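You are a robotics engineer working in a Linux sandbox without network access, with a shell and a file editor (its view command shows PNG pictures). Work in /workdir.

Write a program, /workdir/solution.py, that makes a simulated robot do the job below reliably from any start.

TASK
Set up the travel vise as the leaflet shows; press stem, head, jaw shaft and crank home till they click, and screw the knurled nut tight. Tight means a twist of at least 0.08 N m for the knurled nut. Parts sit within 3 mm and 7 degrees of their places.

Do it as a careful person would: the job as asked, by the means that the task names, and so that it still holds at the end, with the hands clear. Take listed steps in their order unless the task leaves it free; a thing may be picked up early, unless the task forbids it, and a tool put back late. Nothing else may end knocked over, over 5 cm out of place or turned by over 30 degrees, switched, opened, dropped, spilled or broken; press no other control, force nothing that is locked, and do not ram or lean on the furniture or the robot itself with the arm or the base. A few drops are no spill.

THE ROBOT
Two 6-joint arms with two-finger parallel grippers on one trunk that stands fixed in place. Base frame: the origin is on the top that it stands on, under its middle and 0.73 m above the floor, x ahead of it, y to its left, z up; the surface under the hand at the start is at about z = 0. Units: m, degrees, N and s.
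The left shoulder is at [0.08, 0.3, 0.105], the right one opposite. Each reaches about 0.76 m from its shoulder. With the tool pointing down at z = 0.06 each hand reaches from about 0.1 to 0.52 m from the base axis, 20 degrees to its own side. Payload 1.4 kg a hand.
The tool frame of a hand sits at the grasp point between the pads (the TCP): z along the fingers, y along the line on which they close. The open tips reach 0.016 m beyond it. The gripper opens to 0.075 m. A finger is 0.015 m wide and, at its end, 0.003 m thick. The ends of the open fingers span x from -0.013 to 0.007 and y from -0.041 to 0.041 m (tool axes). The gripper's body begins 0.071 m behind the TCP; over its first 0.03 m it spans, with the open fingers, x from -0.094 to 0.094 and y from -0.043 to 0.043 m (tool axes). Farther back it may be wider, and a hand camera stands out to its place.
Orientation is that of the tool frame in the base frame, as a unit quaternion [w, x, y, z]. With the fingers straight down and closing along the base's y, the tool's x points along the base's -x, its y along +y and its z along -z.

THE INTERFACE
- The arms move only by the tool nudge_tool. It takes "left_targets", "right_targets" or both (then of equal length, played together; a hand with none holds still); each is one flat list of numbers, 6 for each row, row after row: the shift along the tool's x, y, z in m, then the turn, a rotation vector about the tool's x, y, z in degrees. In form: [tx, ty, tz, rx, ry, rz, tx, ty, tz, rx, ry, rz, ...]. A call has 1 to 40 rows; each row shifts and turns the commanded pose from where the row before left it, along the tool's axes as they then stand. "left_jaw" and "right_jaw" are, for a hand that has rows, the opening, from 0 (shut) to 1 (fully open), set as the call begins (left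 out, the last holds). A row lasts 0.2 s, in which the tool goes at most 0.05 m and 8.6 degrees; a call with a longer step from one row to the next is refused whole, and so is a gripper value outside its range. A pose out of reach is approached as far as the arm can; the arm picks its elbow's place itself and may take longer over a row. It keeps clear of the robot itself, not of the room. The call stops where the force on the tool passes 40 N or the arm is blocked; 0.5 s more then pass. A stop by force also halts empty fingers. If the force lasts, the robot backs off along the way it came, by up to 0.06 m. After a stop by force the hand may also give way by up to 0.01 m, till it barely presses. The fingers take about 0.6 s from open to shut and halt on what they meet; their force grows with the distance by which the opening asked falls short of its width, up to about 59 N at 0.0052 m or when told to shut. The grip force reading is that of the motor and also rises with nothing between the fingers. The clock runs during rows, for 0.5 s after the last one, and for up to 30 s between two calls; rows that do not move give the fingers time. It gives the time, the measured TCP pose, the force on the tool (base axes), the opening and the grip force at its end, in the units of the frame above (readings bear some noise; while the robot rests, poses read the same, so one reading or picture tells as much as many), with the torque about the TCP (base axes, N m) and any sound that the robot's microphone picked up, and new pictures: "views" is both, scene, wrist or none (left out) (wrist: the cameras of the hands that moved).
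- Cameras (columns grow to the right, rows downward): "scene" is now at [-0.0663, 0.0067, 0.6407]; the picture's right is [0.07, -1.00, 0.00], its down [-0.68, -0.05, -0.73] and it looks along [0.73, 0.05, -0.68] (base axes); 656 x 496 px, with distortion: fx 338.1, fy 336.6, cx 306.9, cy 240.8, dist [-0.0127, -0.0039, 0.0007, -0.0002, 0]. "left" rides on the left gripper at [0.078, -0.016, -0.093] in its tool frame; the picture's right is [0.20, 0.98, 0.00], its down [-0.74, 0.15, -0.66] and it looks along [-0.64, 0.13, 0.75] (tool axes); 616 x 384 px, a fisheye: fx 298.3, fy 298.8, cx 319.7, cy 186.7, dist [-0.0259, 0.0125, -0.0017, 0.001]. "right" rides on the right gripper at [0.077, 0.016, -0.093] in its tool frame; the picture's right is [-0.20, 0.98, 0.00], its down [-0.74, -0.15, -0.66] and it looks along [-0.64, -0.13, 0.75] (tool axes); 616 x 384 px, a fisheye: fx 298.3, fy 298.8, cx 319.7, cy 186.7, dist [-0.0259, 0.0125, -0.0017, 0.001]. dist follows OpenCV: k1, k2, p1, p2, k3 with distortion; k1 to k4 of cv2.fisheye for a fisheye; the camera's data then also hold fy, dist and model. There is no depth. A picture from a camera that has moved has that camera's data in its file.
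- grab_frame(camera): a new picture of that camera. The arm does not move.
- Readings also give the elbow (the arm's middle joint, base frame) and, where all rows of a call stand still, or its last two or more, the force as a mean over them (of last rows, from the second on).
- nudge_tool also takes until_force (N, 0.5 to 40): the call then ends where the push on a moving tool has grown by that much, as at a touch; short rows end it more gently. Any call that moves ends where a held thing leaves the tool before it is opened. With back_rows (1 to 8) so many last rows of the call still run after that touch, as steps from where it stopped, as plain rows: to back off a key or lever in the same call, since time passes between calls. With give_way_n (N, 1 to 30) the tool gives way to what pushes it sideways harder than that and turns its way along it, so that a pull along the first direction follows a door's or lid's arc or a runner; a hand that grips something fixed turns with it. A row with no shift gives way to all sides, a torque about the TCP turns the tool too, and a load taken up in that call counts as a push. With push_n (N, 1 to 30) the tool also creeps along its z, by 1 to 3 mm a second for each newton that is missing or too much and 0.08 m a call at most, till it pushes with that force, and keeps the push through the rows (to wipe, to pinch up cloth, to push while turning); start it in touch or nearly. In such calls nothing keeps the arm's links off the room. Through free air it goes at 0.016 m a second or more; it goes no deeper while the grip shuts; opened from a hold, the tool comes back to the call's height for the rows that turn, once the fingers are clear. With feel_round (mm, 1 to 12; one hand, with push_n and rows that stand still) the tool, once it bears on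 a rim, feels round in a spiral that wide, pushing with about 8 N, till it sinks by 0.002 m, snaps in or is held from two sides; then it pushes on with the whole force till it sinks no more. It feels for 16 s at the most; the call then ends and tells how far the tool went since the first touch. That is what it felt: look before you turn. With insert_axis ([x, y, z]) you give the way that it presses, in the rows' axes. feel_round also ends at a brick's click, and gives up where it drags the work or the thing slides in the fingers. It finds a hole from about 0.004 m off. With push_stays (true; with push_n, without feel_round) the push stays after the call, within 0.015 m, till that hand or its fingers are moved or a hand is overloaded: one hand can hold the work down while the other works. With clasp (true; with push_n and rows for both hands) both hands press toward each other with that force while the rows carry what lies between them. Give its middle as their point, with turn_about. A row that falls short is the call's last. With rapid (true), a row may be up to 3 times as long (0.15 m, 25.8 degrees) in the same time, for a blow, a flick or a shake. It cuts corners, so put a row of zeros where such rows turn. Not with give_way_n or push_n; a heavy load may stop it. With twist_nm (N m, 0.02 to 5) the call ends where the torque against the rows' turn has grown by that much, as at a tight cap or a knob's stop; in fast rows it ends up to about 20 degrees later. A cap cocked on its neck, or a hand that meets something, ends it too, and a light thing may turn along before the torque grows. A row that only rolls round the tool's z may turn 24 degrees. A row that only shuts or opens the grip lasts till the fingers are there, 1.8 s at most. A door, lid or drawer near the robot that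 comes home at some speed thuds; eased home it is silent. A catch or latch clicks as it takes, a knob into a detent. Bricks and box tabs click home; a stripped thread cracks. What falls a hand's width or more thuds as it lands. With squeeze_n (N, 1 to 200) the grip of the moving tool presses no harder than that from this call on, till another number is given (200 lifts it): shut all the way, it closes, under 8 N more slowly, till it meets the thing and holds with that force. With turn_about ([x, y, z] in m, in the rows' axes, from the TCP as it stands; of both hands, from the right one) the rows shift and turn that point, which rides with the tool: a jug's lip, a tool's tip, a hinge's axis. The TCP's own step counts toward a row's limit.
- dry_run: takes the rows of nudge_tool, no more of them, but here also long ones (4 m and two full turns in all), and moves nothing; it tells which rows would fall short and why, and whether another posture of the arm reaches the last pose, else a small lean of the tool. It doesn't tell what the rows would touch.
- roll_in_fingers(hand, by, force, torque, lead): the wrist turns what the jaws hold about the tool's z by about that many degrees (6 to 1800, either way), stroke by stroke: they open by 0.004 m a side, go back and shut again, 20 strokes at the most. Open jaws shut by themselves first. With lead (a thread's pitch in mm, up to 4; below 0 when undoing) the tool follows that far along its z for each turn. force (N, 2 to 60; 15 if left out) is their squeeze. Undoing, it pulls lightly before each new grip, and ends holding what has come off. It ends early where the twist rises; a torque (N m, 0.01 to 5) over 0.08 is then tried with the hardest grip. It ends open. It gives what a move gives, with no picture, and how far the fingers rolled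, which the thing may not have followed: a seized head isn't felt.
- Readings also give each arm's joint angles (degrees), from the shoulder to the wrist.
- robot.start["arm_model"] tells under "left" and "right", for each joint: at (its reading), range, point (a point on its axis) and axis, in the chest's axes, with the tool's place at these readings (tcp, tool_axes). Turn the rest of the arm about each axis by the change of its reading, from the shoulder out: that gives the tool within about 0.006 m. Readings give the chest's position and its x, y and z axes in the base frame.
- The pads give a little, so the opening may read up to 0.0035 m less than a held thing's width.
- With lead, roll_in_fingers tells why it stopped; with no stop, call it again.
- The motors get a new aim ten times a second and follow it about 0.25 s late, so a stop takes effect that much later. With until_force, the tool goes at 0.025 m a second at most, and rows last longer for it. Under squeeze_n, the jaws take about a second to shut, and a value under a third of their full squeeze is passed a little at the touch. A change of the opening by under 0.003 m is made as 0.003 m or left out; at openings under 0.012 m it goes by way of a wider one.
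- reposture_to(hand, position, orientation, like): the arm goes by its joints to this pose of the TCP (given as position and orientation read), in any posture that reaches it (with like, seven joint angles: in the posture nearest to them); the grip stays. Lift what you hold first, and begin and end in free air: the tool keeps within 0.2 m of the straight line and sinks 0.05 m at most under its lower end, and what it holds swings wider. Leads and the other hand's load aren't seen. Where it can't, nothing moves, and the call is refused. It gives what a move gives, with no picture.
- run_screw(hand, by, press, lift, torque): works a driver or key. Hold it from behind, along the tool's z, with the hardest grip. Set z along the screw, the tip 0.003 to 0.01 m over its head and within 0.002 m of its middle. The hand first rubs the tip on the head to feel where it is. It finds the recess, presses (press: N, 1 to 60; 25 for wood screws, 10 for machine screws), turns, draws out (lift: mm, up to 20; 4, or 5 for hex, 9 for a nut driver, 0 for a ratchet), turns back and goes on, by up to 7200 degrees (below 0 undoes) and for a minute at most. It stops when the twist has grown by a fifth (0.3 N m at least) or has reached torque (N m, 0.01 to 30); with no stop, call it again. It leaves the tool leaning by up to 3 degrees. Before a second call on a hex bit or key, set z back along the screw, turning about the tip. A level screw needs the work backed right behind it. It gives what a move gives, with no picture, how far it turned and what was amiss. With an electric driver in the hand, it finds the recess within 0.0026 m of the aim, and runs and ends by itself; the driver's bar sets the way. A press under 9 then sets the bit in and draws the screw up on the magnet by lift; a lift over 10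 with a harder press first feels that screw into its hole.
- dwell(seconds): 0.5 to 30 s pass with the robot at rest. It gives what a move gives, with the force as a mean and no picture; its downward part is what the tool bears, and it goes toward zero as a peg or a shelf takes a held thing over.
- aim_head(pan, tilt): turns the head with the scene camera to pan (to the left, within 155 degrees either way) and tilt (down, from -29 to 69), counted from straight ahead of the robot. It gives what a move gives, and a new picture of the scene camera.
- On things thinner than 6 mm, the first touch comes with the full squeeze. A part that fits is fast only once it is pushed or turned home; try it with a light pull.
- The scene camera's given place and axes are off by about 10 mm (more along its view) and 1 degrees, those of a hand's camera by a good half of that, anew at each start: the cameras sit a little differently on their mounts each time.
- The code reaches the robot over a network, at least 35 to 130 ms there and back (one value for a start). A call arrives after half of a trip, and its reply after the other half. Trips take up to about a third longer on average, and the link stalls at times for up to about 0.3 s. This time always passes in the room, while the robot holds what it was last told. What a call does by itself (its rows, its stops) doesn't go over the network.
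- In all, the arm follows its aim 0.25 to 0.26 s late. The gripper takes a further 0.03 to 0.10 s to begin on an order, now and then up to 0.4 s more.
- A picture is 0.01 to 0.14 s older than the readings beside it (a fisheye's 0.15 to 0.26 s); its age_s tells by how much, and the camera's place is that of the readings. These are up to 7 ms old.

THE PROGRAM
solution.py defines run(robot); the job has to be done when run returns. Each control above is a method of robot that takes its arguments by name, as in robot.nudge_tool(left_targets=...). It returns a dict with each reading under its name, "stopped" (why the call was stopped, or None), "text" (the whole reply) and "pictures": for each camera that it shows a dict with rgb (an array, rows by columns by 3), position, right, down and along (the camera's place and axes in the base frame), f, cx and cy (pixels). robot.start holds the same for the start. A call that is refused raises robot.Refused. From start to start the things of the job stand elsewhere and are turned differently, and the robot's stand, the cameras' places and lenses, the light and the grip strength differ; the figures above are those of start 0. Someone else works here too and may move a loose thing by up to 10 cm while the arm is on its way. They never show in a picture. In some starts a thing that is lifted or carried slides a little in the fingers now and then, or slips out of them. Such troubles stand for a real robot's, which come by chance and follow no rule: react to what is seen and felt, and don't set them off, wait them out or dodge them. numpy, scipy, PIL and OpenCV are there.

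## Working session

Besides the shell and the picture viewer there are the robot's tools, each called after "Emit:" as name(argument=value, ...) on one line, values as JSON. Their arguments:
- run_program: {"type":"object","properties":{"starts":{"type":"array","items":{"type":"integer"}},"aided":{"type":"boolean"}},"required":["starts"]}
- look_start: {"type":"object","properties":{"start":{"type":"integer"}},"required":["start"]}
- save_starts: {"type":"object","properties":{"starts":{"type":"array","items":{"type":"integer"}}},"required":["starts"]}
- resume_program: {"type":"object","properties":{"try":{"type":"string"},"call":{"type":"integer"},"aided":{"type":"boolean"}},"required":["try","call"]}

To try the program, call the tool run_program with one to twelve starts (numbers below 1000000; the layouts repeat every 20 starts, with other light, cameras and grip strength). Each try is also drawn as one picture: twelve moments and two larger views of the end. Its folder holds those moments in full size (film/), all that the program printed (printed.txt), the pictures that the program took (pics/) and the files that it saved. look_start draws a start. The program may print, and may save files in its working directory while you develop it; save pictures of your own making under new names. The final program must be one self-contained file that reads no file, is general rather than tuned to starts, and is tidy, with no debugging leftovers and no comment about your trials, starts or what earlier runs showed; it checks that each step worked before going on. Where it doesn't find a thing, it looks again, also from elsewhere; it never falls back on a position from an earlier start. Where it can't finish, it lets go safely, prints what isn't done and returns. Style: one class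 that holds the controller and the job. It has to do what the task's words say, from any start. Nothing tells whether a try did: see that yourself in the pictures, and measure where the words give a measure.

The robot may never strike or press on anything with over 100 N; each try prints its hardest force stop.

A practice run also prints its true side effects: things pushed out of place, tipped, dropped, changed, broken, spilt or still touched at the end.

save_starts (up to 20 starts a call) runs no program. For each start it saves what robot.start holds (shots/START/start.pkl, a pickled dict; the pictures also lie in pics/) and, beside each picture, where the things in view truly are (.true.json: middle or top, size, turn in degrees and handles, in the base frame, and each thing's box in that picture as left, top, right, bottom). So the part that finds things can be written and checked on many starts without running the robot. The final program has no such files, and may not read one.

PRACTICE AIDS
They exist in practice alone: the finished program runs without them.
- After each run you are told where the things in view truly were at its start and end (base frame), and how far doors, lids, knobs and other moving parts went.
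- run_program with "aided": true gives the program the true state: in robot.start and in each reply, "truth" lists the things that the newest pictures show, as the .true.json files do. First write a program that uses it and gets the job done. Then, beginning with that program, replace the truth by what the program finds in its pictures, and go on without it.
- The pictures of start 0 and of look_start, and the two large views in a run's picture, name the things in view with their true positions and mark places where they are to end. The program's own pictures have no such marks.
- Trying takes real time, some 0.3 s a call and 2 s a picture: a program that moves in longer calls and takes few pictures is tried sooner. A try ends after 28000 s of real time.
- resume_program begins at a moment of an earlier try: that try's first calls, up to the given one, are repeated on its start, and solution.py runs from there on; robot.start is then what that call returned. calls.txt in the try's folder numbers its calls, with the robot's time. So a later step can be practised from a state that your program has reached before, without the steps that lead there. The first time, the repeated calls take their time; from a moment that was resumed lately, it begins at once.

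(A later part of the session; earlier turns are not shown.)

```bash
cd /workdir && cat src/i_act.py
```

```text
    # ------------------------------------------------------------ finding

    def nearest_hands(self, point):
        """The free hands, the nearest first."""
        return sorted((hand for hand in HANDS if not self.held(hand) and hand != self.helper),
                      key=lambda hand: np.linalg.norm(self.arms[hand].base - point))

    def visit(self, points, name=None, distance=0.18, slope=0.8, across=0 * X):
        """Brings a free hand's camera to where it sees points. Gives the hand, or None."""
        hands = self.nearest_hands(points.mean(0))
        for attempt, hand in enumerate(hands[:1] + hands):
            if attempt and other_hand(hand) in hands:
                self.park(other_hand(hand))
            if self.aim_camera(hand, points, name, distance, slope, across):
                return hand
        return None

    def confirm(self, name, knocked=False):
        """Looks closely at the place where a part is thought to be, from two sides if need be, and follows it if it
        lies farther off. What was taken for another part in the same place is forgotten."""
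        shape, first, across = MODELS[name], carry(self.world(name), LOOKS[name].anchor), 0 * X
        for _ in range(4):
            point, points = carry(self.world(name), LOOKS[name].anchor), carry(self.world(name), shape.spots[::6])
            hand = self.visit(points, name, 0.16 + shape.radius, 0.8, across)
            view = hand and self.look(hand)
            if not (hand and any(self.spot(view, hand, name, point, reach, knocked) for reach in (0.06, 0.17))):
                if not hand or across.any():
                    break
                across = point - self.world(EYES[hand])[:3, 3]
            elif np.linalg.norm(carry(self.world(name), LOOKS[name].anchor) - point) < 0.04:
                self.things[name].rough = False
                if self.things[name].parent == 'cradle':
                    self.fit_cradle(view, hand)
                for other in [other for other in LOOKS if other in self.things and self.things[other].rough]:
                    if np.linalg.norm(carry(self.world(other), LOOKS[other].anchor) - point) < 0.015:
                        self.forget(other)
                return True
        self.misleading.append((name, first))
        self.forget(name)
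        return False

    def fit_cradle(self, view, hand):
        """Finds the cradle under the shaft, which may have slid along it."""
        apart = np.zeros(len(self.covariance))
        apart[[self.slots['cradle'].start + 3, self.slots['shaft'].start + 3]] = 0.012, -0.012
        self.covariance += np.outer(apart, apart)
        self.track(view, hand, 'cradle')

    def outlooks(self, last):
        """Pictures in which to look for a lost part, each with the reach round its last place that is searched in it:
        from above, then from the hands, there first and then all over the table."""
        for hand in self.nearest_hands(0 * X):
            self.park(hand)
        for reach in (0.2, 1):
            yield 'scene', self.picture('scene'), reach
        for place in [last * [1, 1, 0], *sorted(LOOKOUTS, key=lambda place: np.linalg.norm(place - last))]:
            hand = self.visit(place[None], distance=0.28)
            if hand:
                yield hand, self.look(hand), 1

    def find_in_vise(self, name):
        """Looks whether a part has stayed in its seat, or somewhere on its way there."""
        fit, shape = FITS[name], MODELS[name]
        seats = [fit.seats[0] @ shift(-depth * fit.way) for depth in np.arange(0.003, fit.travel, 0.01)]
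        points = np.vstack([carry(self.world(fit.parent) @ seat, shape.spots[::25]) for seat in seats])
        hand = self.visit(points, None, 0.2)
        if not hand:
            return False
        view, loose = self.look(hand), spread(3, 1 + 4 * np.abs(fit.way))
        place = inverse(self.world(EYES[hand])) @ self.world(fit.parent)
        best = max((match(view, shape, place @ seat, 2 * loose, self.screens(hand)) for seat in seats), key=quality)
        if quality(best) < SURE + 0.05 or best.seen.share < 0.3:
            return False
        self.attach(name, fit.parent, inverse(place) @ best.place, loose)
        self.absorb(name, EYES[hand], best)
        return True

    def perches(self, name, hand, place):
        """The likeliest poses, round a place, in which a hand's picture shows a part resting on other things."""
        view, eye, fits = self.look(hand), self.world(EYES[hand]), []
        stances = [resting(name, up) for up in (SPHERE if LOOKS[name].knocked else [Z, *SPHERE[-6:]])]
        for height in np.arange(4) * 0.025:
            fits += detect(view, shift(-height * Z) @ eye, LOOKS[name], stances, self.screens(hand, name),
                           lambda points: np.linalg.norm(points - place[:2], axis=1) < 0.13, 12, TUMBLED)
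        worlds = [eye @ fit.place for fit in sorted(fits, key=lambda fit: -fit.worth) if fit.worth > SURE - 0.03]
        return [world for world in worlds if abs(self.room_on_table(name, world[None], False)[0]) < 0.012
                and carry(world, HULLS[name])[:, 2].min() > -8 * MM][:5]

    def step_aside(self, name, world, hand):
        """Brings a camera to where it sees a part from another side than this hand's does. Gives its hand, or None."""
        points = carry(world, MODELS[name].spots[::6])
        across = points.mean(0) - self.world(EYES[hand])[:3, 3]
        return self.visit(points, name, 0.16 + MODELS[name].radius, 0.7, across)

    def find_perched(self, name, place):
        """Looks round a place for a part that rests on other things, in any attitude. What one picture suggests has to
        show from two more sides."""
        about, known = adjoint(shift(LOOKS[name].anchor)), [self.world(name)] if name in self.things else []
        loose = about @ spread(8, 6) @ about.T
        for across in around(Z, X, (0, 90, 45))[:1 if known else 3]:
            hand = self.visit(np.array([[*place[:2], z] for z in (0.01, 0.04, 0.07)]), name, 0.26, 0.75, across)
            guesses = hand and known + self.perches(name, hand, place)
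            hand = guesses and self.step_aside(name, guesses[0], hand)
            if not hand:
                continue
            view, eye = self.look(hand), self.world(EYES[hand])
            fit = max((match(view, MODELS[name], inverse(eye) @ guess, loose, self.screens(hand, name), 1500)
                       for guess in guesses), key=quality)
            if quality(fit) > SURE and fit.seen.share > 0.3:
                self.attach(name, None, eye @ fit.place, loose)
                self.absorb(name, EYES[hand], fit)
                self.loosen(name, loose / 9)
                hand = self.step_aside(name, self.world(name), hand)
                if hand and self.look(hand, name).seen[name] or known:
                    return True
                self.forget(name)
        return False

    def orient_nut(self):
        """Looks at one end of the nut, and turns its model over if the dark hole says so."""
        shape, nut = MODELS['nut'], self.things['nut']
        hand = self.visit(carry(nut.local, shape.spots[::6]), 'nut', 0.17, 0.7, np.cross(nut.local[:3, 2], Z))
        view = hand and self.look(hand, 'nut')
        if hand and view.seen['nut']:
            place = inverse(self.world(EYES[hand])) @ nut.local
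            facing = place[:3, 2] @ unit(place[:3, 3])
            middle, rim = (carry(place, ring(Z, 0, radius) * MM + (facing < 0) * 2 * shape.middle) for radius in (1, 6))
            holed = np.divide(*(np.median(sample(view.rgb, project(view, points))) for points in (middle, rim))) < 0.65
            if abs(facing) > 0.35 and not hidden(middle, self.screens(hand, 'nut')).any() and holed != (facing > 0):
                self.reframe('nut', shift(shape.middle) @ turn(X, 180) @ shift(-shape.middle))

    def hunt(self, name):
        """Looks for a part wherever it may have got to. True once it is found."""
        knocked, last = name in self.fumbled, self.last_places.get(name, 0.35 * X)
        if knocked and name in FITS and FITS[name].parent in self.done and self.find_in_vise(name):
            return True
        for k, (camera, view, reach) in enumerate(self.outlooks(last)):
            if self.spot(view, camera, name, last, reach, knocked) and self.confirm(name, knocked):
                return True
            if knocked and k == 3 and self.find_perched(name, last):
                return True
        return knocked and self.find_perched(name, carry(self.site, 0.06 * X))

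    def find(self, name):
        """Makes sure of where a part is."""
        if name in self.things and not self.things[name].rough:
            return
        if name in self.things and self.things[name].parent in self.done:
            self.forget(name)
        if not (name in self.things and self.confirm(name, name in self.fumbled) or self.hunt(name)):
            self.misleading = []
            self.fumbled.add(name)
            raise RuntimeError(f'the {name} was not found')
        if name in self.fumbled and self.things[name].parent is None:
            if self.things[name].laid and self.room_on_table(name, self.world(name)[None], False)[0] < 1 * MM:
                self.find_perched(name, carry(self.world(name), LOOKS[name].anchor))
            if name == 'nut':
                self.orient_nut()

    # ------------------------------------------------------------ taking and leaving

    def withdraw(self, hand):
        """Draws a hand back along its fingers."""
        self.glide(hand, self.reachable(hand, self.world(hand) @ shift(-HOVER * Z)), 0.008, gain=0)

    def missing(self, view, name):
        """Whether a part should show in a picture and doesn't, nor anything that is joined to it. If so, it has to be
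        looked for anew."""
        whole = self.done if name in self.done else [name]
        verdicts = [view.seen.get(part) for part in whole]
        if False in verdicts and True not in verdicts:
            self.things[whole[0]].rough = True
        return self.things[whole[0]].rough

    def reach_for(self, hand, name, grip, opening):
        """Brings the open fingers round a part. False if it is not where it was."""
        planned = self.world(name)
        self.travel(hand, self.reachable(hand, planned @ grip @ shift(-HOVER * Z)), opening)
        for back in (HOVER, HOVER / 2):
            self.settle(hand, self.reachable(hand, self.world(name) @ grip @ shift(-back * Z)), 2 * MM, 3)
            if self.missing(self.look(hand, name), name):
                return False
            if np.greater(gap(planned @ grip, self.world(name) @ grip), (0.012, 10 if name != 'nut' else 180)).any():
                return False
        self.glide(hand, self.world(name) @ grip @ shift(-4 * MM * Z), 0.005)
        self.settle(hand, self.world(name) @ grip)
        return True

    def shut(self, hand, width, force=200):
        """Grips something of a width; if the fingers find something else, they open again and withdraw."""
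        opening = self.arms[hand].opening
        self.set_jaw(hand, 0, squeeze_n=force)
        if -4.5 * MM < self.arms[hand].opening - width < 2 * MM:
            return True
        self.set_jaw(hand, opening)
        self.withdraw(hand)
        return False

    def spurn(self, move):
        """Makes those grips less welcome that are turned like the one of a failed move, or close on the same place."""
        poses = GRIPS[move.name].poses @ shift(PAD)
        alike = np.einsum('kij,ij->k', poses[:, :3, :3], poses[move.grip, :3, :3]) > 2.9
        near = np.linalg.norm(poses[:, :3, 3] - poses[move.grip, :3, 3], axis=1) < 5 * MM
        self.penalties[move.name][HANDS.index(move.hand)] += alike + 0.2 * near

    def pick(self, name, move):
        """Grips a part and lifts it. False if it was not where it was thought to be."""
        hand, grip, width = move.hand, GRIPS[name].poses[move.grip], GRIPS[name].widths[move.grip]
        if not self.reach_for(hand, name, grip, move.opening):
            return False
        miss = (inverse(self.world(name) @ grip) @ self.world(hand))[:3, 3] * [1, 0, 1]
        if not self.shut(hand, width):
            self.things[name].rough = True
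            self.spurn(move)
            return False
        pads, droop = adjoint(grip @ shift(PAD)), 6 if name == 'pedestal' else 1.5
        self.attach(name, hand, inverse(grip @ shift(miss)), pads @ spread(droop, [0.8, 0.4, 0.8]) @ pads.T)
        self.arms[hand].burden = WEIGHTS.get(name, 0.3)
        if not self.entered(name):
            self.glide(hand, shift(LIFT * Z) @ self.world(hand), 0.006)
        self.check_hold(hand, name)
        return True

    def check_hold(self, hand, name):
        """Looks how a part sits in the fingers; if it does not show as it should, it may have slid or swung far."""
        pads = adjoint(inverse(self.things[name].local) @ shift(PAD))
        for loose in (spread(0, 0), spread([4, 12, 4], [5, 0.5, 5]), spread([4, 30, 4], [6, 0.5, 6])):
            if self.arms[hand].opening < 1 * MM:
                raise RuntimeError(f'the {name} slipped out of the fingers')
            self.loosen(name, pads @ loose @ pads.T)
            if self.look(hand, name).seen[name] is not False:
                return
        raise RuntimeError(f'the {name} does not sit in the fingers as it should')

    def let_go(self, hand, extra=0.016):
        width = self.arms[hand].opening
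        self.set_jaw(hand, width + 0.006)
        self.set_jaw(hand, width + extra)

    def lower(self, name, tool, heights):
        """Lowers a held part through heights over a pose of the tool until it bears, and lets go of it."""
        hand = self.things[name].parent
        for height in heights:
            self.glide(hand, shift(height * Z) @ tool, gain=0)
            if self.world(hand)[2, 3] - tool[2, 3] - height > 3.5 * MM:
                break
        self.arms[hand].burden = 0
        self.glide(hand, shift(-2 * MM * Z) @ self.world(hand), gain=0)
        reached = self.world(name)
        self.let_go(hand)
        self.lay(name, reached, 3, 2)
        self.staged[name].append(carry(reached, MODELS[name].middle))
        self.things[name].rough = True
        self.withdraw(hand)

    def put(self, name, place):
        """Sets a held part down on the table."""
        hand = self.things[name].parent

        def tool(height):
            return shift(height * Z) @ place @ inverse(self.things[name].local)
        self.travel(hand, tool(LIFT))
        self.settle(hand, tool(0.012), 1.5 * MM)
        self.check_hold(hand, name)
        self.settle(hand, tool(0.006), 1.5 * MM)
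        self.lower(name, tool(0), np.arange(4, -9, -1.5) * MM)
        if name not in self.fumbled:
            self.things[name].rough = False
            if not self.look(hand, name).seen[name]:
                self.things[name].rough = True
                self.fumbled.add(name)

    def set_down(self, name, overturn=False):
< truncated lines 275-349 >
... by a lead."""
        fit = FITS.get(name)
        return bool(fit and fit.parent in self.done and -0.01 < self.depth(name, fit.seats[0]) < fit.travel - lead
                    and np.linalg.norm(np.cross(self.offset(name, fit.seats[0]), fit.way)) < 6 * MM)

    def holding(self, name, seat, depth, aside=0 * X, wiggle=0):
        """The tool's pose that holds a part at this depth before its seat; wiggles tip and turn it about its mouth."""
        fit = FITS[name]
        tip = turn(turn(fit.way, 145 * wiggle)[:3, :3] @ Y, 2 * (wiggle > 0)) @ turn(fit.way, (0, 2, -2)[wiggle % 3])
        return (self.world(fit.parent) @ seat @ shift(fit.mouth + aside - depth * fit.way) @ tip @ shift(-fit.mouth)
                @ inverse(self.things[name].local))

    def pushing(self, hand, tool, force):
        """The command that holds a pose and pushes with a force at the pads."""
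        return self.command_for(hand, tool) + self.give(hand, self.angles(hand), force, PAD)

    def push(self, hand, tool, force, rows=2):
        """Holds a pose and pushes; a hand that steadies the vise pushes back."""
        aims = {hand: self.pushing(hand, tool, force)}
        if self.steady_aim is not None:
            aims[self.helper] = self.steady_aim + self.give(self.helper, self.angles(self.helper), -force, PAD)
        rows = max(rows, *(int(np.abs(aim - self.arms[h].aim).max() / (3 * DEG)) + 1 for h, aim in aims.items()))
        self.drive({h: np.linspace(self.arms[h].aim, aim, rows + 1)[1:] for h, aim in aims.items()})

    def way(self, name):
        return self.world(FITS[name].parent)[:3, :3] @ FITS[name].way

    def feed(self, name, seat, until, step, most):
        """Moves a held part on toward its seat. Where it catches, the push grows to a force and it is wiggled."""
        hand, force, stalls, depth = self.things[name].parent, 0, 0, self.depth(name, seat)
        while depth > until and stalls < (2 if depth < HOME else most + 2):
            self.push(hand, self.holding(name, seat, depth - step, wiggle=max(stalls - 2, 0)), force * self.way(name))
            if depth - self.depth(name, seat) > 0.8 * MM:
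                depth, stalls, force = self.depth(name, seat), 0, max(force - 0.5, 0)
            else:
                stalls, force = stalls + 1, min(force + 1, most)
        return depth

    def seek(self, name, seat, until):
        """Rubs a held part round the mouth of its place in a growing spiral, till it drops in."""
        hand, fit, depth = self.things[name].parent, FITS[name], self.depth(name, seat)
        middle, radius, offset = 0 * X, 1.5 * MM, self.offset(name, seat)
        for angles in np.arange(0, 10 * 360, 30).reshape(-1, 4):
            lead, roll = min(depth, self.depth(name, seat)) - 2 * MM, 3 * np.sin(angles[0] * 0.4 * DEG)
            tools = [self.holding(name, seat @ turn(fit.way, roll), lead, middle + radius * aside)
                     for aside in around(fit.way, Y, angles)]
            self.drive({hand: [self.pushing(hand, tool, self.way(name)) for tool in tools]})
            before, offset = offset, self.offset(name, seat)
            aside = offset - (offset @ fit.way) * fit.way
            if self.depth(name, seat) < max(until, depth - 2.5 * MM) or np.linalg.norm(aside) > 6 * MM:
                return
            middle = middle - 0.3 * aside
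            radius += (0.25 if np.linalg.norm(offset - before) > 1.5 * MM else 0.7) * MM
            if radius > 0.013:
                return

    def centre(self, name, seat):
        """Takes into the filter that the mouth of a held part is in its place."""
        fit = FITS[name]
        sideways = (np.eye(3) - np.outer(fit.way, fit.way)) / (0.6 * MM)
        rows = sideways @ np.c_[-skew(fit.mouth), np.eye(3)]
        self.loosen(name, spread(0, 1.5))
        self.update(self.relative(name, fit.parent), rows.T @ rows, -rows.T @ sideways @ self.offset(name, seat))

    def watch(self, name, seat, slope, across):
        """Brings the free hand's camera to where it sees a held part and its place."""
        hand, fit = other_hand(self.things[name].parent), FITS[name]
        mouth = carry(self.world(fit.parent) @ seat, fit.mouth - fit.travel * fit.way)
        points = mouth + 0.014 * np.array([Z, -Z, Z / 2, -Z / 2, X / 2, -X / 2, Y / 2, -Y / 2])
        spots = MODELS[name].spots[np.linalg.norm(MODELS[name].spots - fit.mouth, axis=1) < 0.025]
        points = np.vstack([points, carry(self.world(name), spots[::len(spots) // 8 + 1])])
        if self.aim_camera(hand, points, name, 0.22, slope, across):
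            self.helper = hand

    def brace(self, name, seat):
        """Grips the vise with the free hand, to push back against a part that goes in from the side."""
        hand, part, fit = BRACING[name].hand, BRACING[name].part, FITS[name]
        grips, step = GRIPS[part], self.handling(part, self.world(part)[None], 0 * X)
        way, tools = self.world(fit.parent)[:3, :3] @ fit.way, self.world(part) @ grips.poses
        costs = step.costs[0, HANDS.index(hand)] + grips.costs + 3 * np.abs(tools[:, 2, 1]) + tools[:, :3, 2] @ way
        costs[np.abs(grips.widths - BRACING[name].width * MM) > MM] = np.inf
        for margin, k in itertools.product((0.018, 0.008), np.argsort(costs)[:min(np.isfinite(costs).sum(), 30)]):
            holder = [(solids, shift(depth * way) @ place, margin)
                      for solids, place in self.arm_solids(other_hand(hand)) for depth in (0, self.depth(name, seat))]
            opening = self.passable(part, hand, grips, k, tools[k], 0 * X, holder)
            if opening:
                break
        else:
            raise RuntimeError(f'no hold on the {part} was found')
        self.helper = hand
        if not (self.reach_for(hand, part, grips.poses[k], opening) and self.shut(hand, grips.widths[k])):
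            raise RuntimeError(f'the {part} could not be held')
        self.steady_aim = self.arms[hand].aim
        self.loosen('pedestal', table_spread(self.world('pedestal'), 0 * X, 0.5, 0.7, 0.1))

    def dismiss(self):
        """The helping hand lets go of the vise, if it holds it, and goes away."""
        hand, bracing = self.helper, self.steady_aim is not None
        self.helper = self.steady_aim = None
        if bracing:
            self.let_go(hand)
            self.loosen('pedestal', table_spread(self.world('pedestal'), 0 * X, 1, 1.5, 0.1))
            self.withdraw(hand)
            self.look(hand)
        if hand:
            self.park(hand)

    def align(self, name, seat, distances):
        """Brings a held part in line with its place, a little short of it, till new pictures change nothing."""
        hand, travel = self.things[name].parent, FITS[name].travel
        for distance in distances:
            self.settle(hand, self.holding(name, seat, travel + distance))
            before = self.holding(name, seat, travel)
            self.check_hold(hand, name)
            if self.helper:
                self.look(self.helper)
            if distance == distances[-1] and gap(before, self.holding(name, seat, travel))[0] < 0.6 * MM:
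                break

    def engage(self, name, seat):
        """Starts a held part into its place; after a miss it draws back and is looked at from another side."""
        hand, fit = self.things[name].parent, FITS[name]
        inside = fit.travel - (2 if name == 'nut' else 5) * MM
        for across in around(Z, self.world(fit.parent)[:3, 3] - self.world(EYES[hand])[:3, 3], (0, 50, -50)):
            if name not in BRACING:
                self.watch(name, seat, 0.45, across)
            self.align(name, seat, (0.012, 0.005, 0.005, 0.005))
            self.settle(hand, self.holding(name, seat, fit.travel + 0.004), 0.6 * MM)
            for distance in (3, 2, 1, 0):
                self.glide(hand, self.holding(name, seat, fit.travel + distance * MM), gain=0.4)
            if self.feed(name, seat, inside, 2.5 * MM, 2) > inside:
                self.seek(name, seat, inside)
                self.feed(name, seat, inside, 2.5 * MM, 4)
            self.check_hold(hand, name)
            if name == 'nut':
                inside = min(inside, self.depth(name, seat) - 2 * MM)
            if self.start_thread(seat) if name == 'nut' else self.entered(name, 3.5 * MM):
                return self.centre(name, seat)
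            self.push(hand, self.holding(name, seat, fit.travel + 0.006), 0 * X)
        raise RuntimeError(f'the {name} did not go in')

    def strength(self, hand, way):
        """The hardest push along a way before the command leads the hand too far or the fingers slide."""
        give = self.give(hand, self.angles(hand), way, PAD)
        return min(STRONGEST, 23.5 * DEG / np.abs(give).max())

    def press(self, name, seat):
        """Pushes a part home with a growing force, until it clicks."""
        hand, way, depth = self.things[name].parent, self.way(name), self.depth(name, seat)
        most = min(self.strength(pusher, way) for pusher in (hand, self.helper) if pusher)
        for k, force in enumerate(np.minimum(np.arange(6, 40, 2), most)):
            depth = max(min(depth, self.depth(name, seat) + force * FLEX), 0)
            self.push(hand, self.holding(name, seat, depth - 2 * MM, wiggle=max(k - 5, 0)), force * way, 3)
            if name in self.clicked:
                break
        self.push(hand, self.holding(name, seat, 0 if name in self.clicked else depth), 0 * X, 5)
        if name not in self.clicked:
            raise RuntimeError(f'the {name} did not click')

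    def slide(self, name, seat):
        """Takes a collar down the stem until it bears."""
        hand, depth = self.things[name].parent, self.feed(name, seat, 0, 5 * MM, 9)
        if depth > HOME:
            raise RuntimeError(f'the {name} jammed')
        self.push(hand, self.holding(name, seat, depth - 2 * MM), 4 * self.way(name))

    def stroke(self, seat):
        """The angles from a seat of the nut, clockwise, between which the hand that holds it can turn."""
        hand, angles = self.things['nut'].parent, np.arange(0, 101, 10)
        obstacles, ends = self.obstacles(hand, self.done), []
        for sign in (-1, 1):
            tools = np.array([self.holding('nut', seat @ turn(-Z, sign * a), FITS['nut'].travel) for a in angles])
            rooms = self.clearance(hand, angles_for(self.arms[hand].base, tools), 0.028, obstacles)
            ends.append(sign * angles[np.cumprod((self.strain(hand, tools) < np.inf) & (rooms > 5 * MM))[1:].sum()])
        if ends[1] - ends[0] < SHORTEST_STROKE:
            raise RuntimeError('the wrist cannot turn the nut in this grip')
        return ends

    def swing(self, seat, angle, depth, force=0):
        """Turns the hand about the stud to an angle from a seat of the nut, and pushes. Gives the twist it meets."""
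        hand, start = self.things['nut'].parent, -heading(inverse(self.world('head') @ seat) @ self.world('nut'))
        angles = np.linspace(start, angle, int(abs(angle - start) / 7) + 3)[1:]
        tools = [self.holding('nut', seat @ turn(-Z, a), depth) for a in angles]
        self.drive({hand: [self.pushing(hand, tool, -force * Z) for tool in tools]})
        return self.now[hand + '_ft_torque'][2]

    def start_thread(self, seat):
        """Turns the nut back and then on, and tries it with a light pull."""
        self.dismiss()
        for angle, force in zip(self.stroke(seat), (2, 4)):
            self.swing(seat, angle, self.depth('nut', seat) - 1.5 * MM, force)
        self.swing(seat, angle, self.depth('nut', seat), 1)
        depth = self.depth('nut', seat)
        self.swing(seat, angle, depth + 2 * MM, -3)
        if self.depth('nut', seat) < depth + 2.2 * MM and self.entered('nut', 0):
            return True
        for angle in (angle, 0):
            self.swing(seat, angle, FITS['nut'].travel + 0.006)
        return False

    def screw(self, seat):
        """Turns the nut down stroke by stroke, until the fingers slip on it with more twist than makes it tight.
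        A first stroke with open fingers tells the wrist's own friction; the last turn takes the head's play back."""
        hand, (first, last), height = self.things['nut'].parent, self.stroke(seat), 2 * MM
        idle, twists = [], []
        while len(twists) < 200:
            self.push(hand, self.world(hand), 0 * X)
            self.set_jaw(hand, 0.028)
            self.swing(seat, first, height)
            self.settle(hand, self.holding('nut', seat @ turn(-Z, first), height), 0.7 * MM, 4)
            if idle and not self.shut(hand, 0.018, 34 if len(twists) < 140 else 50):
                self.lose('nut')
                raise RuntimeError('the nut did not stay on the stud')
            angles = np.arange(first + 20, last + 1, 20)
            if not idle:
                idle = [self.swing(seat, angle, height) for angle in angles]
                continue
            for angle in angles:
                twists.append(self.swing(seat, angle, height, 1.5 * (len(twists) < 40)) - np.mean(idle))
                recent = np.sort(twists[-5:])
                if len(recent) == 5 and recent[2] > TIGHT and recent[4] > 1.4 * TIGHT:
                    self.swing(seat, angle - 6, height)
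                    return
        raise RuntimeError('the nut did not come tight')

    def insert(self, name, seat):
        """Brings a held part to its seat in the vise, or on from where it sits. A stem that sticks, or is held too
        much from the side, is left to drop in before it is pressed."""
        hand, fit, entered = self.things[name].parent, FITS[name], self.entered(name)
        if not entered:
            self.travel(hand, self.holding(name, seat, fit.travel + 0.012))
        if name in BRACING:
            for slope, across in () if entered else ((0.9, 0 * X), (0.1, self.way(name))):
                self.watch(name, seat, slope, across)
                self.align(name, seat, (0.012, 0.007))
            self.brace(name, seat)
        if not entered:
            self.engage(name, seat)
        if name not in BRACING:
            self.dismiss()
        if name == 'nut':
            self.screw(seat)
        elif fit.clicks:
            stuck = self.feed(name, seat, 0, 5 * MM, 3) > 2 * HOME
            if name != 'stem' or entered or not stuck and steep(name, self.world(hand)):
                self.press(name, seat)
        else:
            self.slide(name, seat)

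    def leave(self, name, depth):
        """Lets go of a part at a depth before its seat, and looks at it. True if it shows."""
        hand, fit = self.things[name].parent, FITS[name]
        self.push(hand, self.world(hand), 0 * X)
        self.let_go(hand)
        self.arms[hand].burden = 0
        loose = spread(3, 1 + (1 if name in self.clicked else 3) * np.abs(fit.way))
        self.attach(name, fit.parent, fit.seats[0] @ shift(-depth * fit.way), loose)
        self.withdraw(hand)
        self.dismiss()
        return self.look(hand, name).seen[name]
```

```bash
cd /workdir && sed -n 278,318p src/g_class.py; echo ......; sed -n 272,352p src/i_act.py; echo ......; cat src/j_job.py src/z_run.py
```

```text
            self.keep_clutter(lambda solids, place: (depth_in(solids, spots - place[:3, 3]) > 0).mean() < 0.15)
        self.absorb(name, eye, fit)
        self.things[name].rough = np.linalg.norm(fit.place[:3, 3]) > 0.27
        if self.things[name].rough:
            self.loosen(self.things[name].parent or name, table_spread(fit.world, look.anchor, 3, 2, self.askew(name)))
        return True

    def overview(self):
        """Parks the arms and finds the leaflets and the parts from above."""
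        for hand in HANDS:
            self.calibrate(hand)
        rise = np.radians([0, -15, 0, 0, 0, 0])
        self.drive({hand: self.rows_along(hand, [arm.q, arm.q + rise, PARKED[hand]])
                    for hand, arm in self.arms.items()})
        view = view_of(self.robot.aim_head(pan=0, tilt=52)['pictures']['scene'])
        self.attach(EYES['scene'], None, view.read, spread(0.5, [5, 5, 10]))
        for k, fit in enumerate(find_leaflets(view, view.read, self.screens('scene'))):
            world = view.read @ fit.place
            level = shift(world[:3, 3] * [1, 1, 0]) @ turn(Z, heading(world))
            self.attach(f'leaflet {k}', None, level, spread([0.2, 0.5, 3], [30, 30, 1]))
            self.absorb(f'leaflet {k}', EYES['scene'], fit)
        for name in LOOKS:
            self.spot(view, 'scene', name)
        self.patches = find_clutter(view, self.world(EYES['scene']), self.screens('scene'))

    # ------------------------------------------------------------ driving

    def drive(self, paths, **options):
        """Sends the arms through commanded joint angles, one row for each, or more where a step is too long."""
        paths = {hand: self.spaced(hand, path) for hand, path in paths.items()}
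        count = max(map(len, paths.values()))
        for first in range(0, count, 40):
            rows, parts = {}, {}
            for hand, path in paths.items():
                arm = self.arms[hand]
                parts[hand] = [arm.aim] + [path[min(k, len(path) - 1)] for k in range(first, min(first + 40, count))]
                tools = tool_at(arm.base, np.array(parts[hand]))
                twists = np.array([to_twist(inverse(a) @ b) for a, b in zip(tools, tools[1:])])
                rows[hand + '_targets'] = np.c_[twists[:, 3:], twists[:, :3] / DEG].ravel().tolist()
            self.note(self.robot.nudge_tool(**rows, **options))
            for hand, part in parts.items():
......
                self.fumbled.add(name)

    def set_down(self, name, overturn=False):
        """Puts a held part on a free place of the table, however it sits in the fingers; if need be it is let go
        leaning, a little above the table, or right where it is. To overturn it, it is laid on another of its sides."""
        self.fumbled.add(name)
        hand, (places, costs) = self.things[name].parent, self.stages(name)
        arm, obstacles = self.arms[hand], self.obstacles(hand, (other_hand(hand),)) + self.clutter()
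        alike, unusual = places[:, 2, :3] @ self.world(name)[2, :3], overturned(name, places[:, 2, :3])
        costs = costs + np.sqrt(unusual) / 2 + (20 * (alike > 0.95) * (unusual > 5) if overturn else -2 * alike)
        leans = np.vstack([self.random.normal(size=(len(places), 3)) * [k, k, 0] for k in range(0, 36, 3)])
        drops = np.maximum(self.random.uniform(-0.03, 0.025, len(leans)), 0)
        places = np.tile(places, (12, 1, 1))
        costs = np.tile(costs, 12) + np.linalg.norm(leans, axis=1) / 8 + drops / 0.01
        places[:, :3, :3] = Rotation.from_rotvec(leans * DEG).as_matrix() @ places[:, :3, :3]
        places[:, 2, 3] = 0.005 + drops - (places[:, 2, :3] @ HULLS[name].T).min(1)
        tools, opening = places @ inverse(self.things[name].local), arm.opening + 0.016
        costs += sum(self.strain(hand, t) for t in (tools, shift(LIFT * Z) @ tools, tools @ shift(-HOVER * Z)))

        def roomy(k):
            q = angles_for(arm.base, np.array([tools[k], shift(LIFT * Z) @ tools[k], tools[k] @ shift(-HOVER * Z)]))
            return self.clearance(hand, q, opening, obstacles, floor=0.003) > 0.004
        for k in itertools.islice((k for k in np.argsort(costs)[:np.isfinite(costs).sum()] if roomy(k).all()), 3):
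            path = self.way_to(hand, angles_for(arm.base, shift(LIFT * Z) @ tools[k]), None)
            if path:
                self.follow(hand, path, None)
                self.settle(hand, shift(0.006 * Z) @ tools[k], 1.5 * MM)
                break
        spheres = hand_balls(hand, opening)
        room = min(carry(self.world(name), HULLS[name])[:, 2].min() + 0.012,
                   (carry(self.world(hand), spheres[:, :3])[:, 2] - spheres[:, 3]).min() + 2 * MM)
        self.lower(name, self.world(hand), -np.arange(0, room, 2 * MM))

    def haul(self, name):
        """Lifts a part out of a corner and sets it down in the open, or on another side if it lay there already."""
        overturn = self.room_on_table(name, self.world(name)[None], False)[0] > 0.012
        hand, grip, opening, handle = self.plan_haul(name)
        if self.reach_for(hand, name, grip, opening):
            self.set_jaw(hand, 0, squeeze_n=40)
            self.attach(name, hand, shift(-carry(inverse(grip), handle) * Y) @ inverse(grip), np.zeros((6, 6)))
            self.loosen(name, adjoint(shift(handle)) @ spread(10, 3) @ adjoint(shift(handle)).T)
            self.arms[hand].burden = WEIGHTS.get(name, 0.3)
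            if self.arms[hand].opening < 1 * MM:
                raise RuntimeError(f'the {name} escaped the fingers')
            self.glide(hand, shift(LIFT * Z) @ self.world(hand), 0.006)
            self.look(hand, name)
            self.set_down(name, overturn)

    def fetch(self, name, aside=False):
        """Takes a part with a grip in which it can go to its seat, or only puts it aside. Gives the move."""
        for k in range(8):
            self.find(name)
            move = self.move = self.plan(name, aside)
            if move is None and (k > 4 or self.entered(name)):
                break
            if move is None:
                self.haul(name)
            elif self.pick(name, move):
                if move.seat is not None:
                    return move
                self.put(name, move.place)
                if aside:
                    return move
        raise RuntimeError(f'the {name} could not be taken')

    # ------------------------------------------------------------ fitting

    def offset(self, name, seat):
        """Where the mouth of a part is, from its place when the part sits in its seat."""
        fit = FITS[name]
        return carry(inverse(self.world(fit.parent) @ seat) @ self.world(name), fit.mouth) - fit.mouth

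    def depth(self, name, seat):
        """How far a part still has to go."""
        return -self.offset(name, seat) @ FITS[name].way

    def entered(self, name, lead=2 * MM):
        """Whether a part is in its place in the vise, at least by a lead."""
        fit = FITS.get(name)
        return bool(fit and fit.parent in self.done and -0.01 < self.depth(name, fit.seats[0]) < fit.travel - lead
                    and np.linalg.norm(np.cross(self.offset(name, fit.seats[0]), fit.way)) < 6 * MM)
......

    # ------------------------------------------------------------ the job

    def lose(self, name):
        """Notes that a part has to be looked for anew, and that it may lie in any way."""
        if self.things[name].parent in HANDS:
            self.arms[self.things[name].parent].burden = 0
        self.last_places[name] = carry(self.world(name), MODELS[name].middle)
        self.forget(name)
        self.fumbled.add(name)

    def recover(self):
        """Frees the hands after a step has failed, and makes the grip that it failed in less welcome."""
        if self.move:
            self.spurn(self.move)
            self.move = None
        for hand in HANDS:
            name = self.held(hand)
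            if name and self.arms[hand].opening < 1 * MM:
                self.lose(name)
                self.withdraw(hand)
            elif name and self.entered(name, 3.5 * MM):
                self.fumbled.add(name)
                if not self.leave(name, self.depth(name, FITS[name].seats[0])):
                    self.lose(name)
            elif name:
                back = -0.015 * self.way(name) if self.entered(name, -0.01) else 0 * X
                self.glide(hand, shift(back) @ self.world(hand), 0.004, gain=0)
                self.dismiss()
                self.set_down(name)
        self.dismiss()

    def set_pedestal(self):
        """Clears a site that both hands can work at, and puts the pedestal there."""
        for name in LOOKS:
            if name not in self.things:
                self.find(name)
        for name in FITS:
            spheres = np.c_[carry(self.world(name), LOAD_BALLS[name][:, :3]), LOAD_BALLS[name][:, 3]]
            if self.things[name].parent is None and distance_to(WORK_ROOM, self.site, spheres) < 0:
                self.fetch(name, aside=True)
        self.put('pedestal', self.fetch('pedestal').place)
        self.find('pedestal')
        if np.greater(gap(self.world('pedestal'), self.site), (0.02, 10)).any():
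            raise RuntimeError('the pedestal does not stand where it was put')

    def sits(self, name):
        """Whether a part is down in its seat; in doubt, it is looked at from the side."""
        if not self.entered(name, FITS[name].travel - 2 * MM):
            hand = self.visit(carry(self.world(name), LOAD_BALLS[name][:8, :3]), name, 0.17, 0.3)
            if hand:
                self.loosen(name, spread(1, 0.5 + 2 * np.abs(FITS[name].way)))
                self.look(hand, name)
        return self.entered(name, FITS[name].travel - 2.7 * MM)

    def mount(self, name):
        """Puts a part into the vise, and makes sure that it has clicked or that it sits there."""
        fit = FITS[name]
        self.find('pedestal')
        for _ in range(2):
            if name not in self.clicked:
                self.insert(name, fit.seats[self.fetch(name).seat])
                if not self.leave(name, HOME * (fit.clicks and name not in self.clicked)) and name not in self.clicked:
                    self.lose(name)
                    self.find(name)
            if name in self.clicked or not fit.clicks and self.sits(name):
                return
            self.fumbled.add(name)
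        raise RuntimeError(f'the {name} does not sit in its place')

    def attempt(self, action, *arguments, tries=10):
        """Tries a step until it works."""
        for _ in range(tries):
            try:
                self.recover()
                action(*arguments)
                self.move = None
                return True
            except Exception as trouble:
                print(f'trouble: {trouble}')
        return False

    def clear_hands(self):
        for hand in HANDS:
            if self.held(hand):
                self.let_go(hand)
                self.lose(self.held(hand))
            self.park(hand)

    def build(self):
        """Does the job, step by step."""
        self.attempt(self.overview)
        for name in ('pedestal', *FITS):
            if not (self.attempt(self.mount, name) if name in FITS else self.attempt(self.set_pedestal)):
                break
            self.done.append(name)
            print(f'the {name} is in place')
        self.attempt(self.clear_hands, tries=3)
        undone = [name for name in ('pedestal', *FITS) if name not in self.done]
        print(f'not done: {", ".join(undone)}' if undone else 'the vise is set up')


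def run(robot):
    ViseBuilder(robot).build()
```

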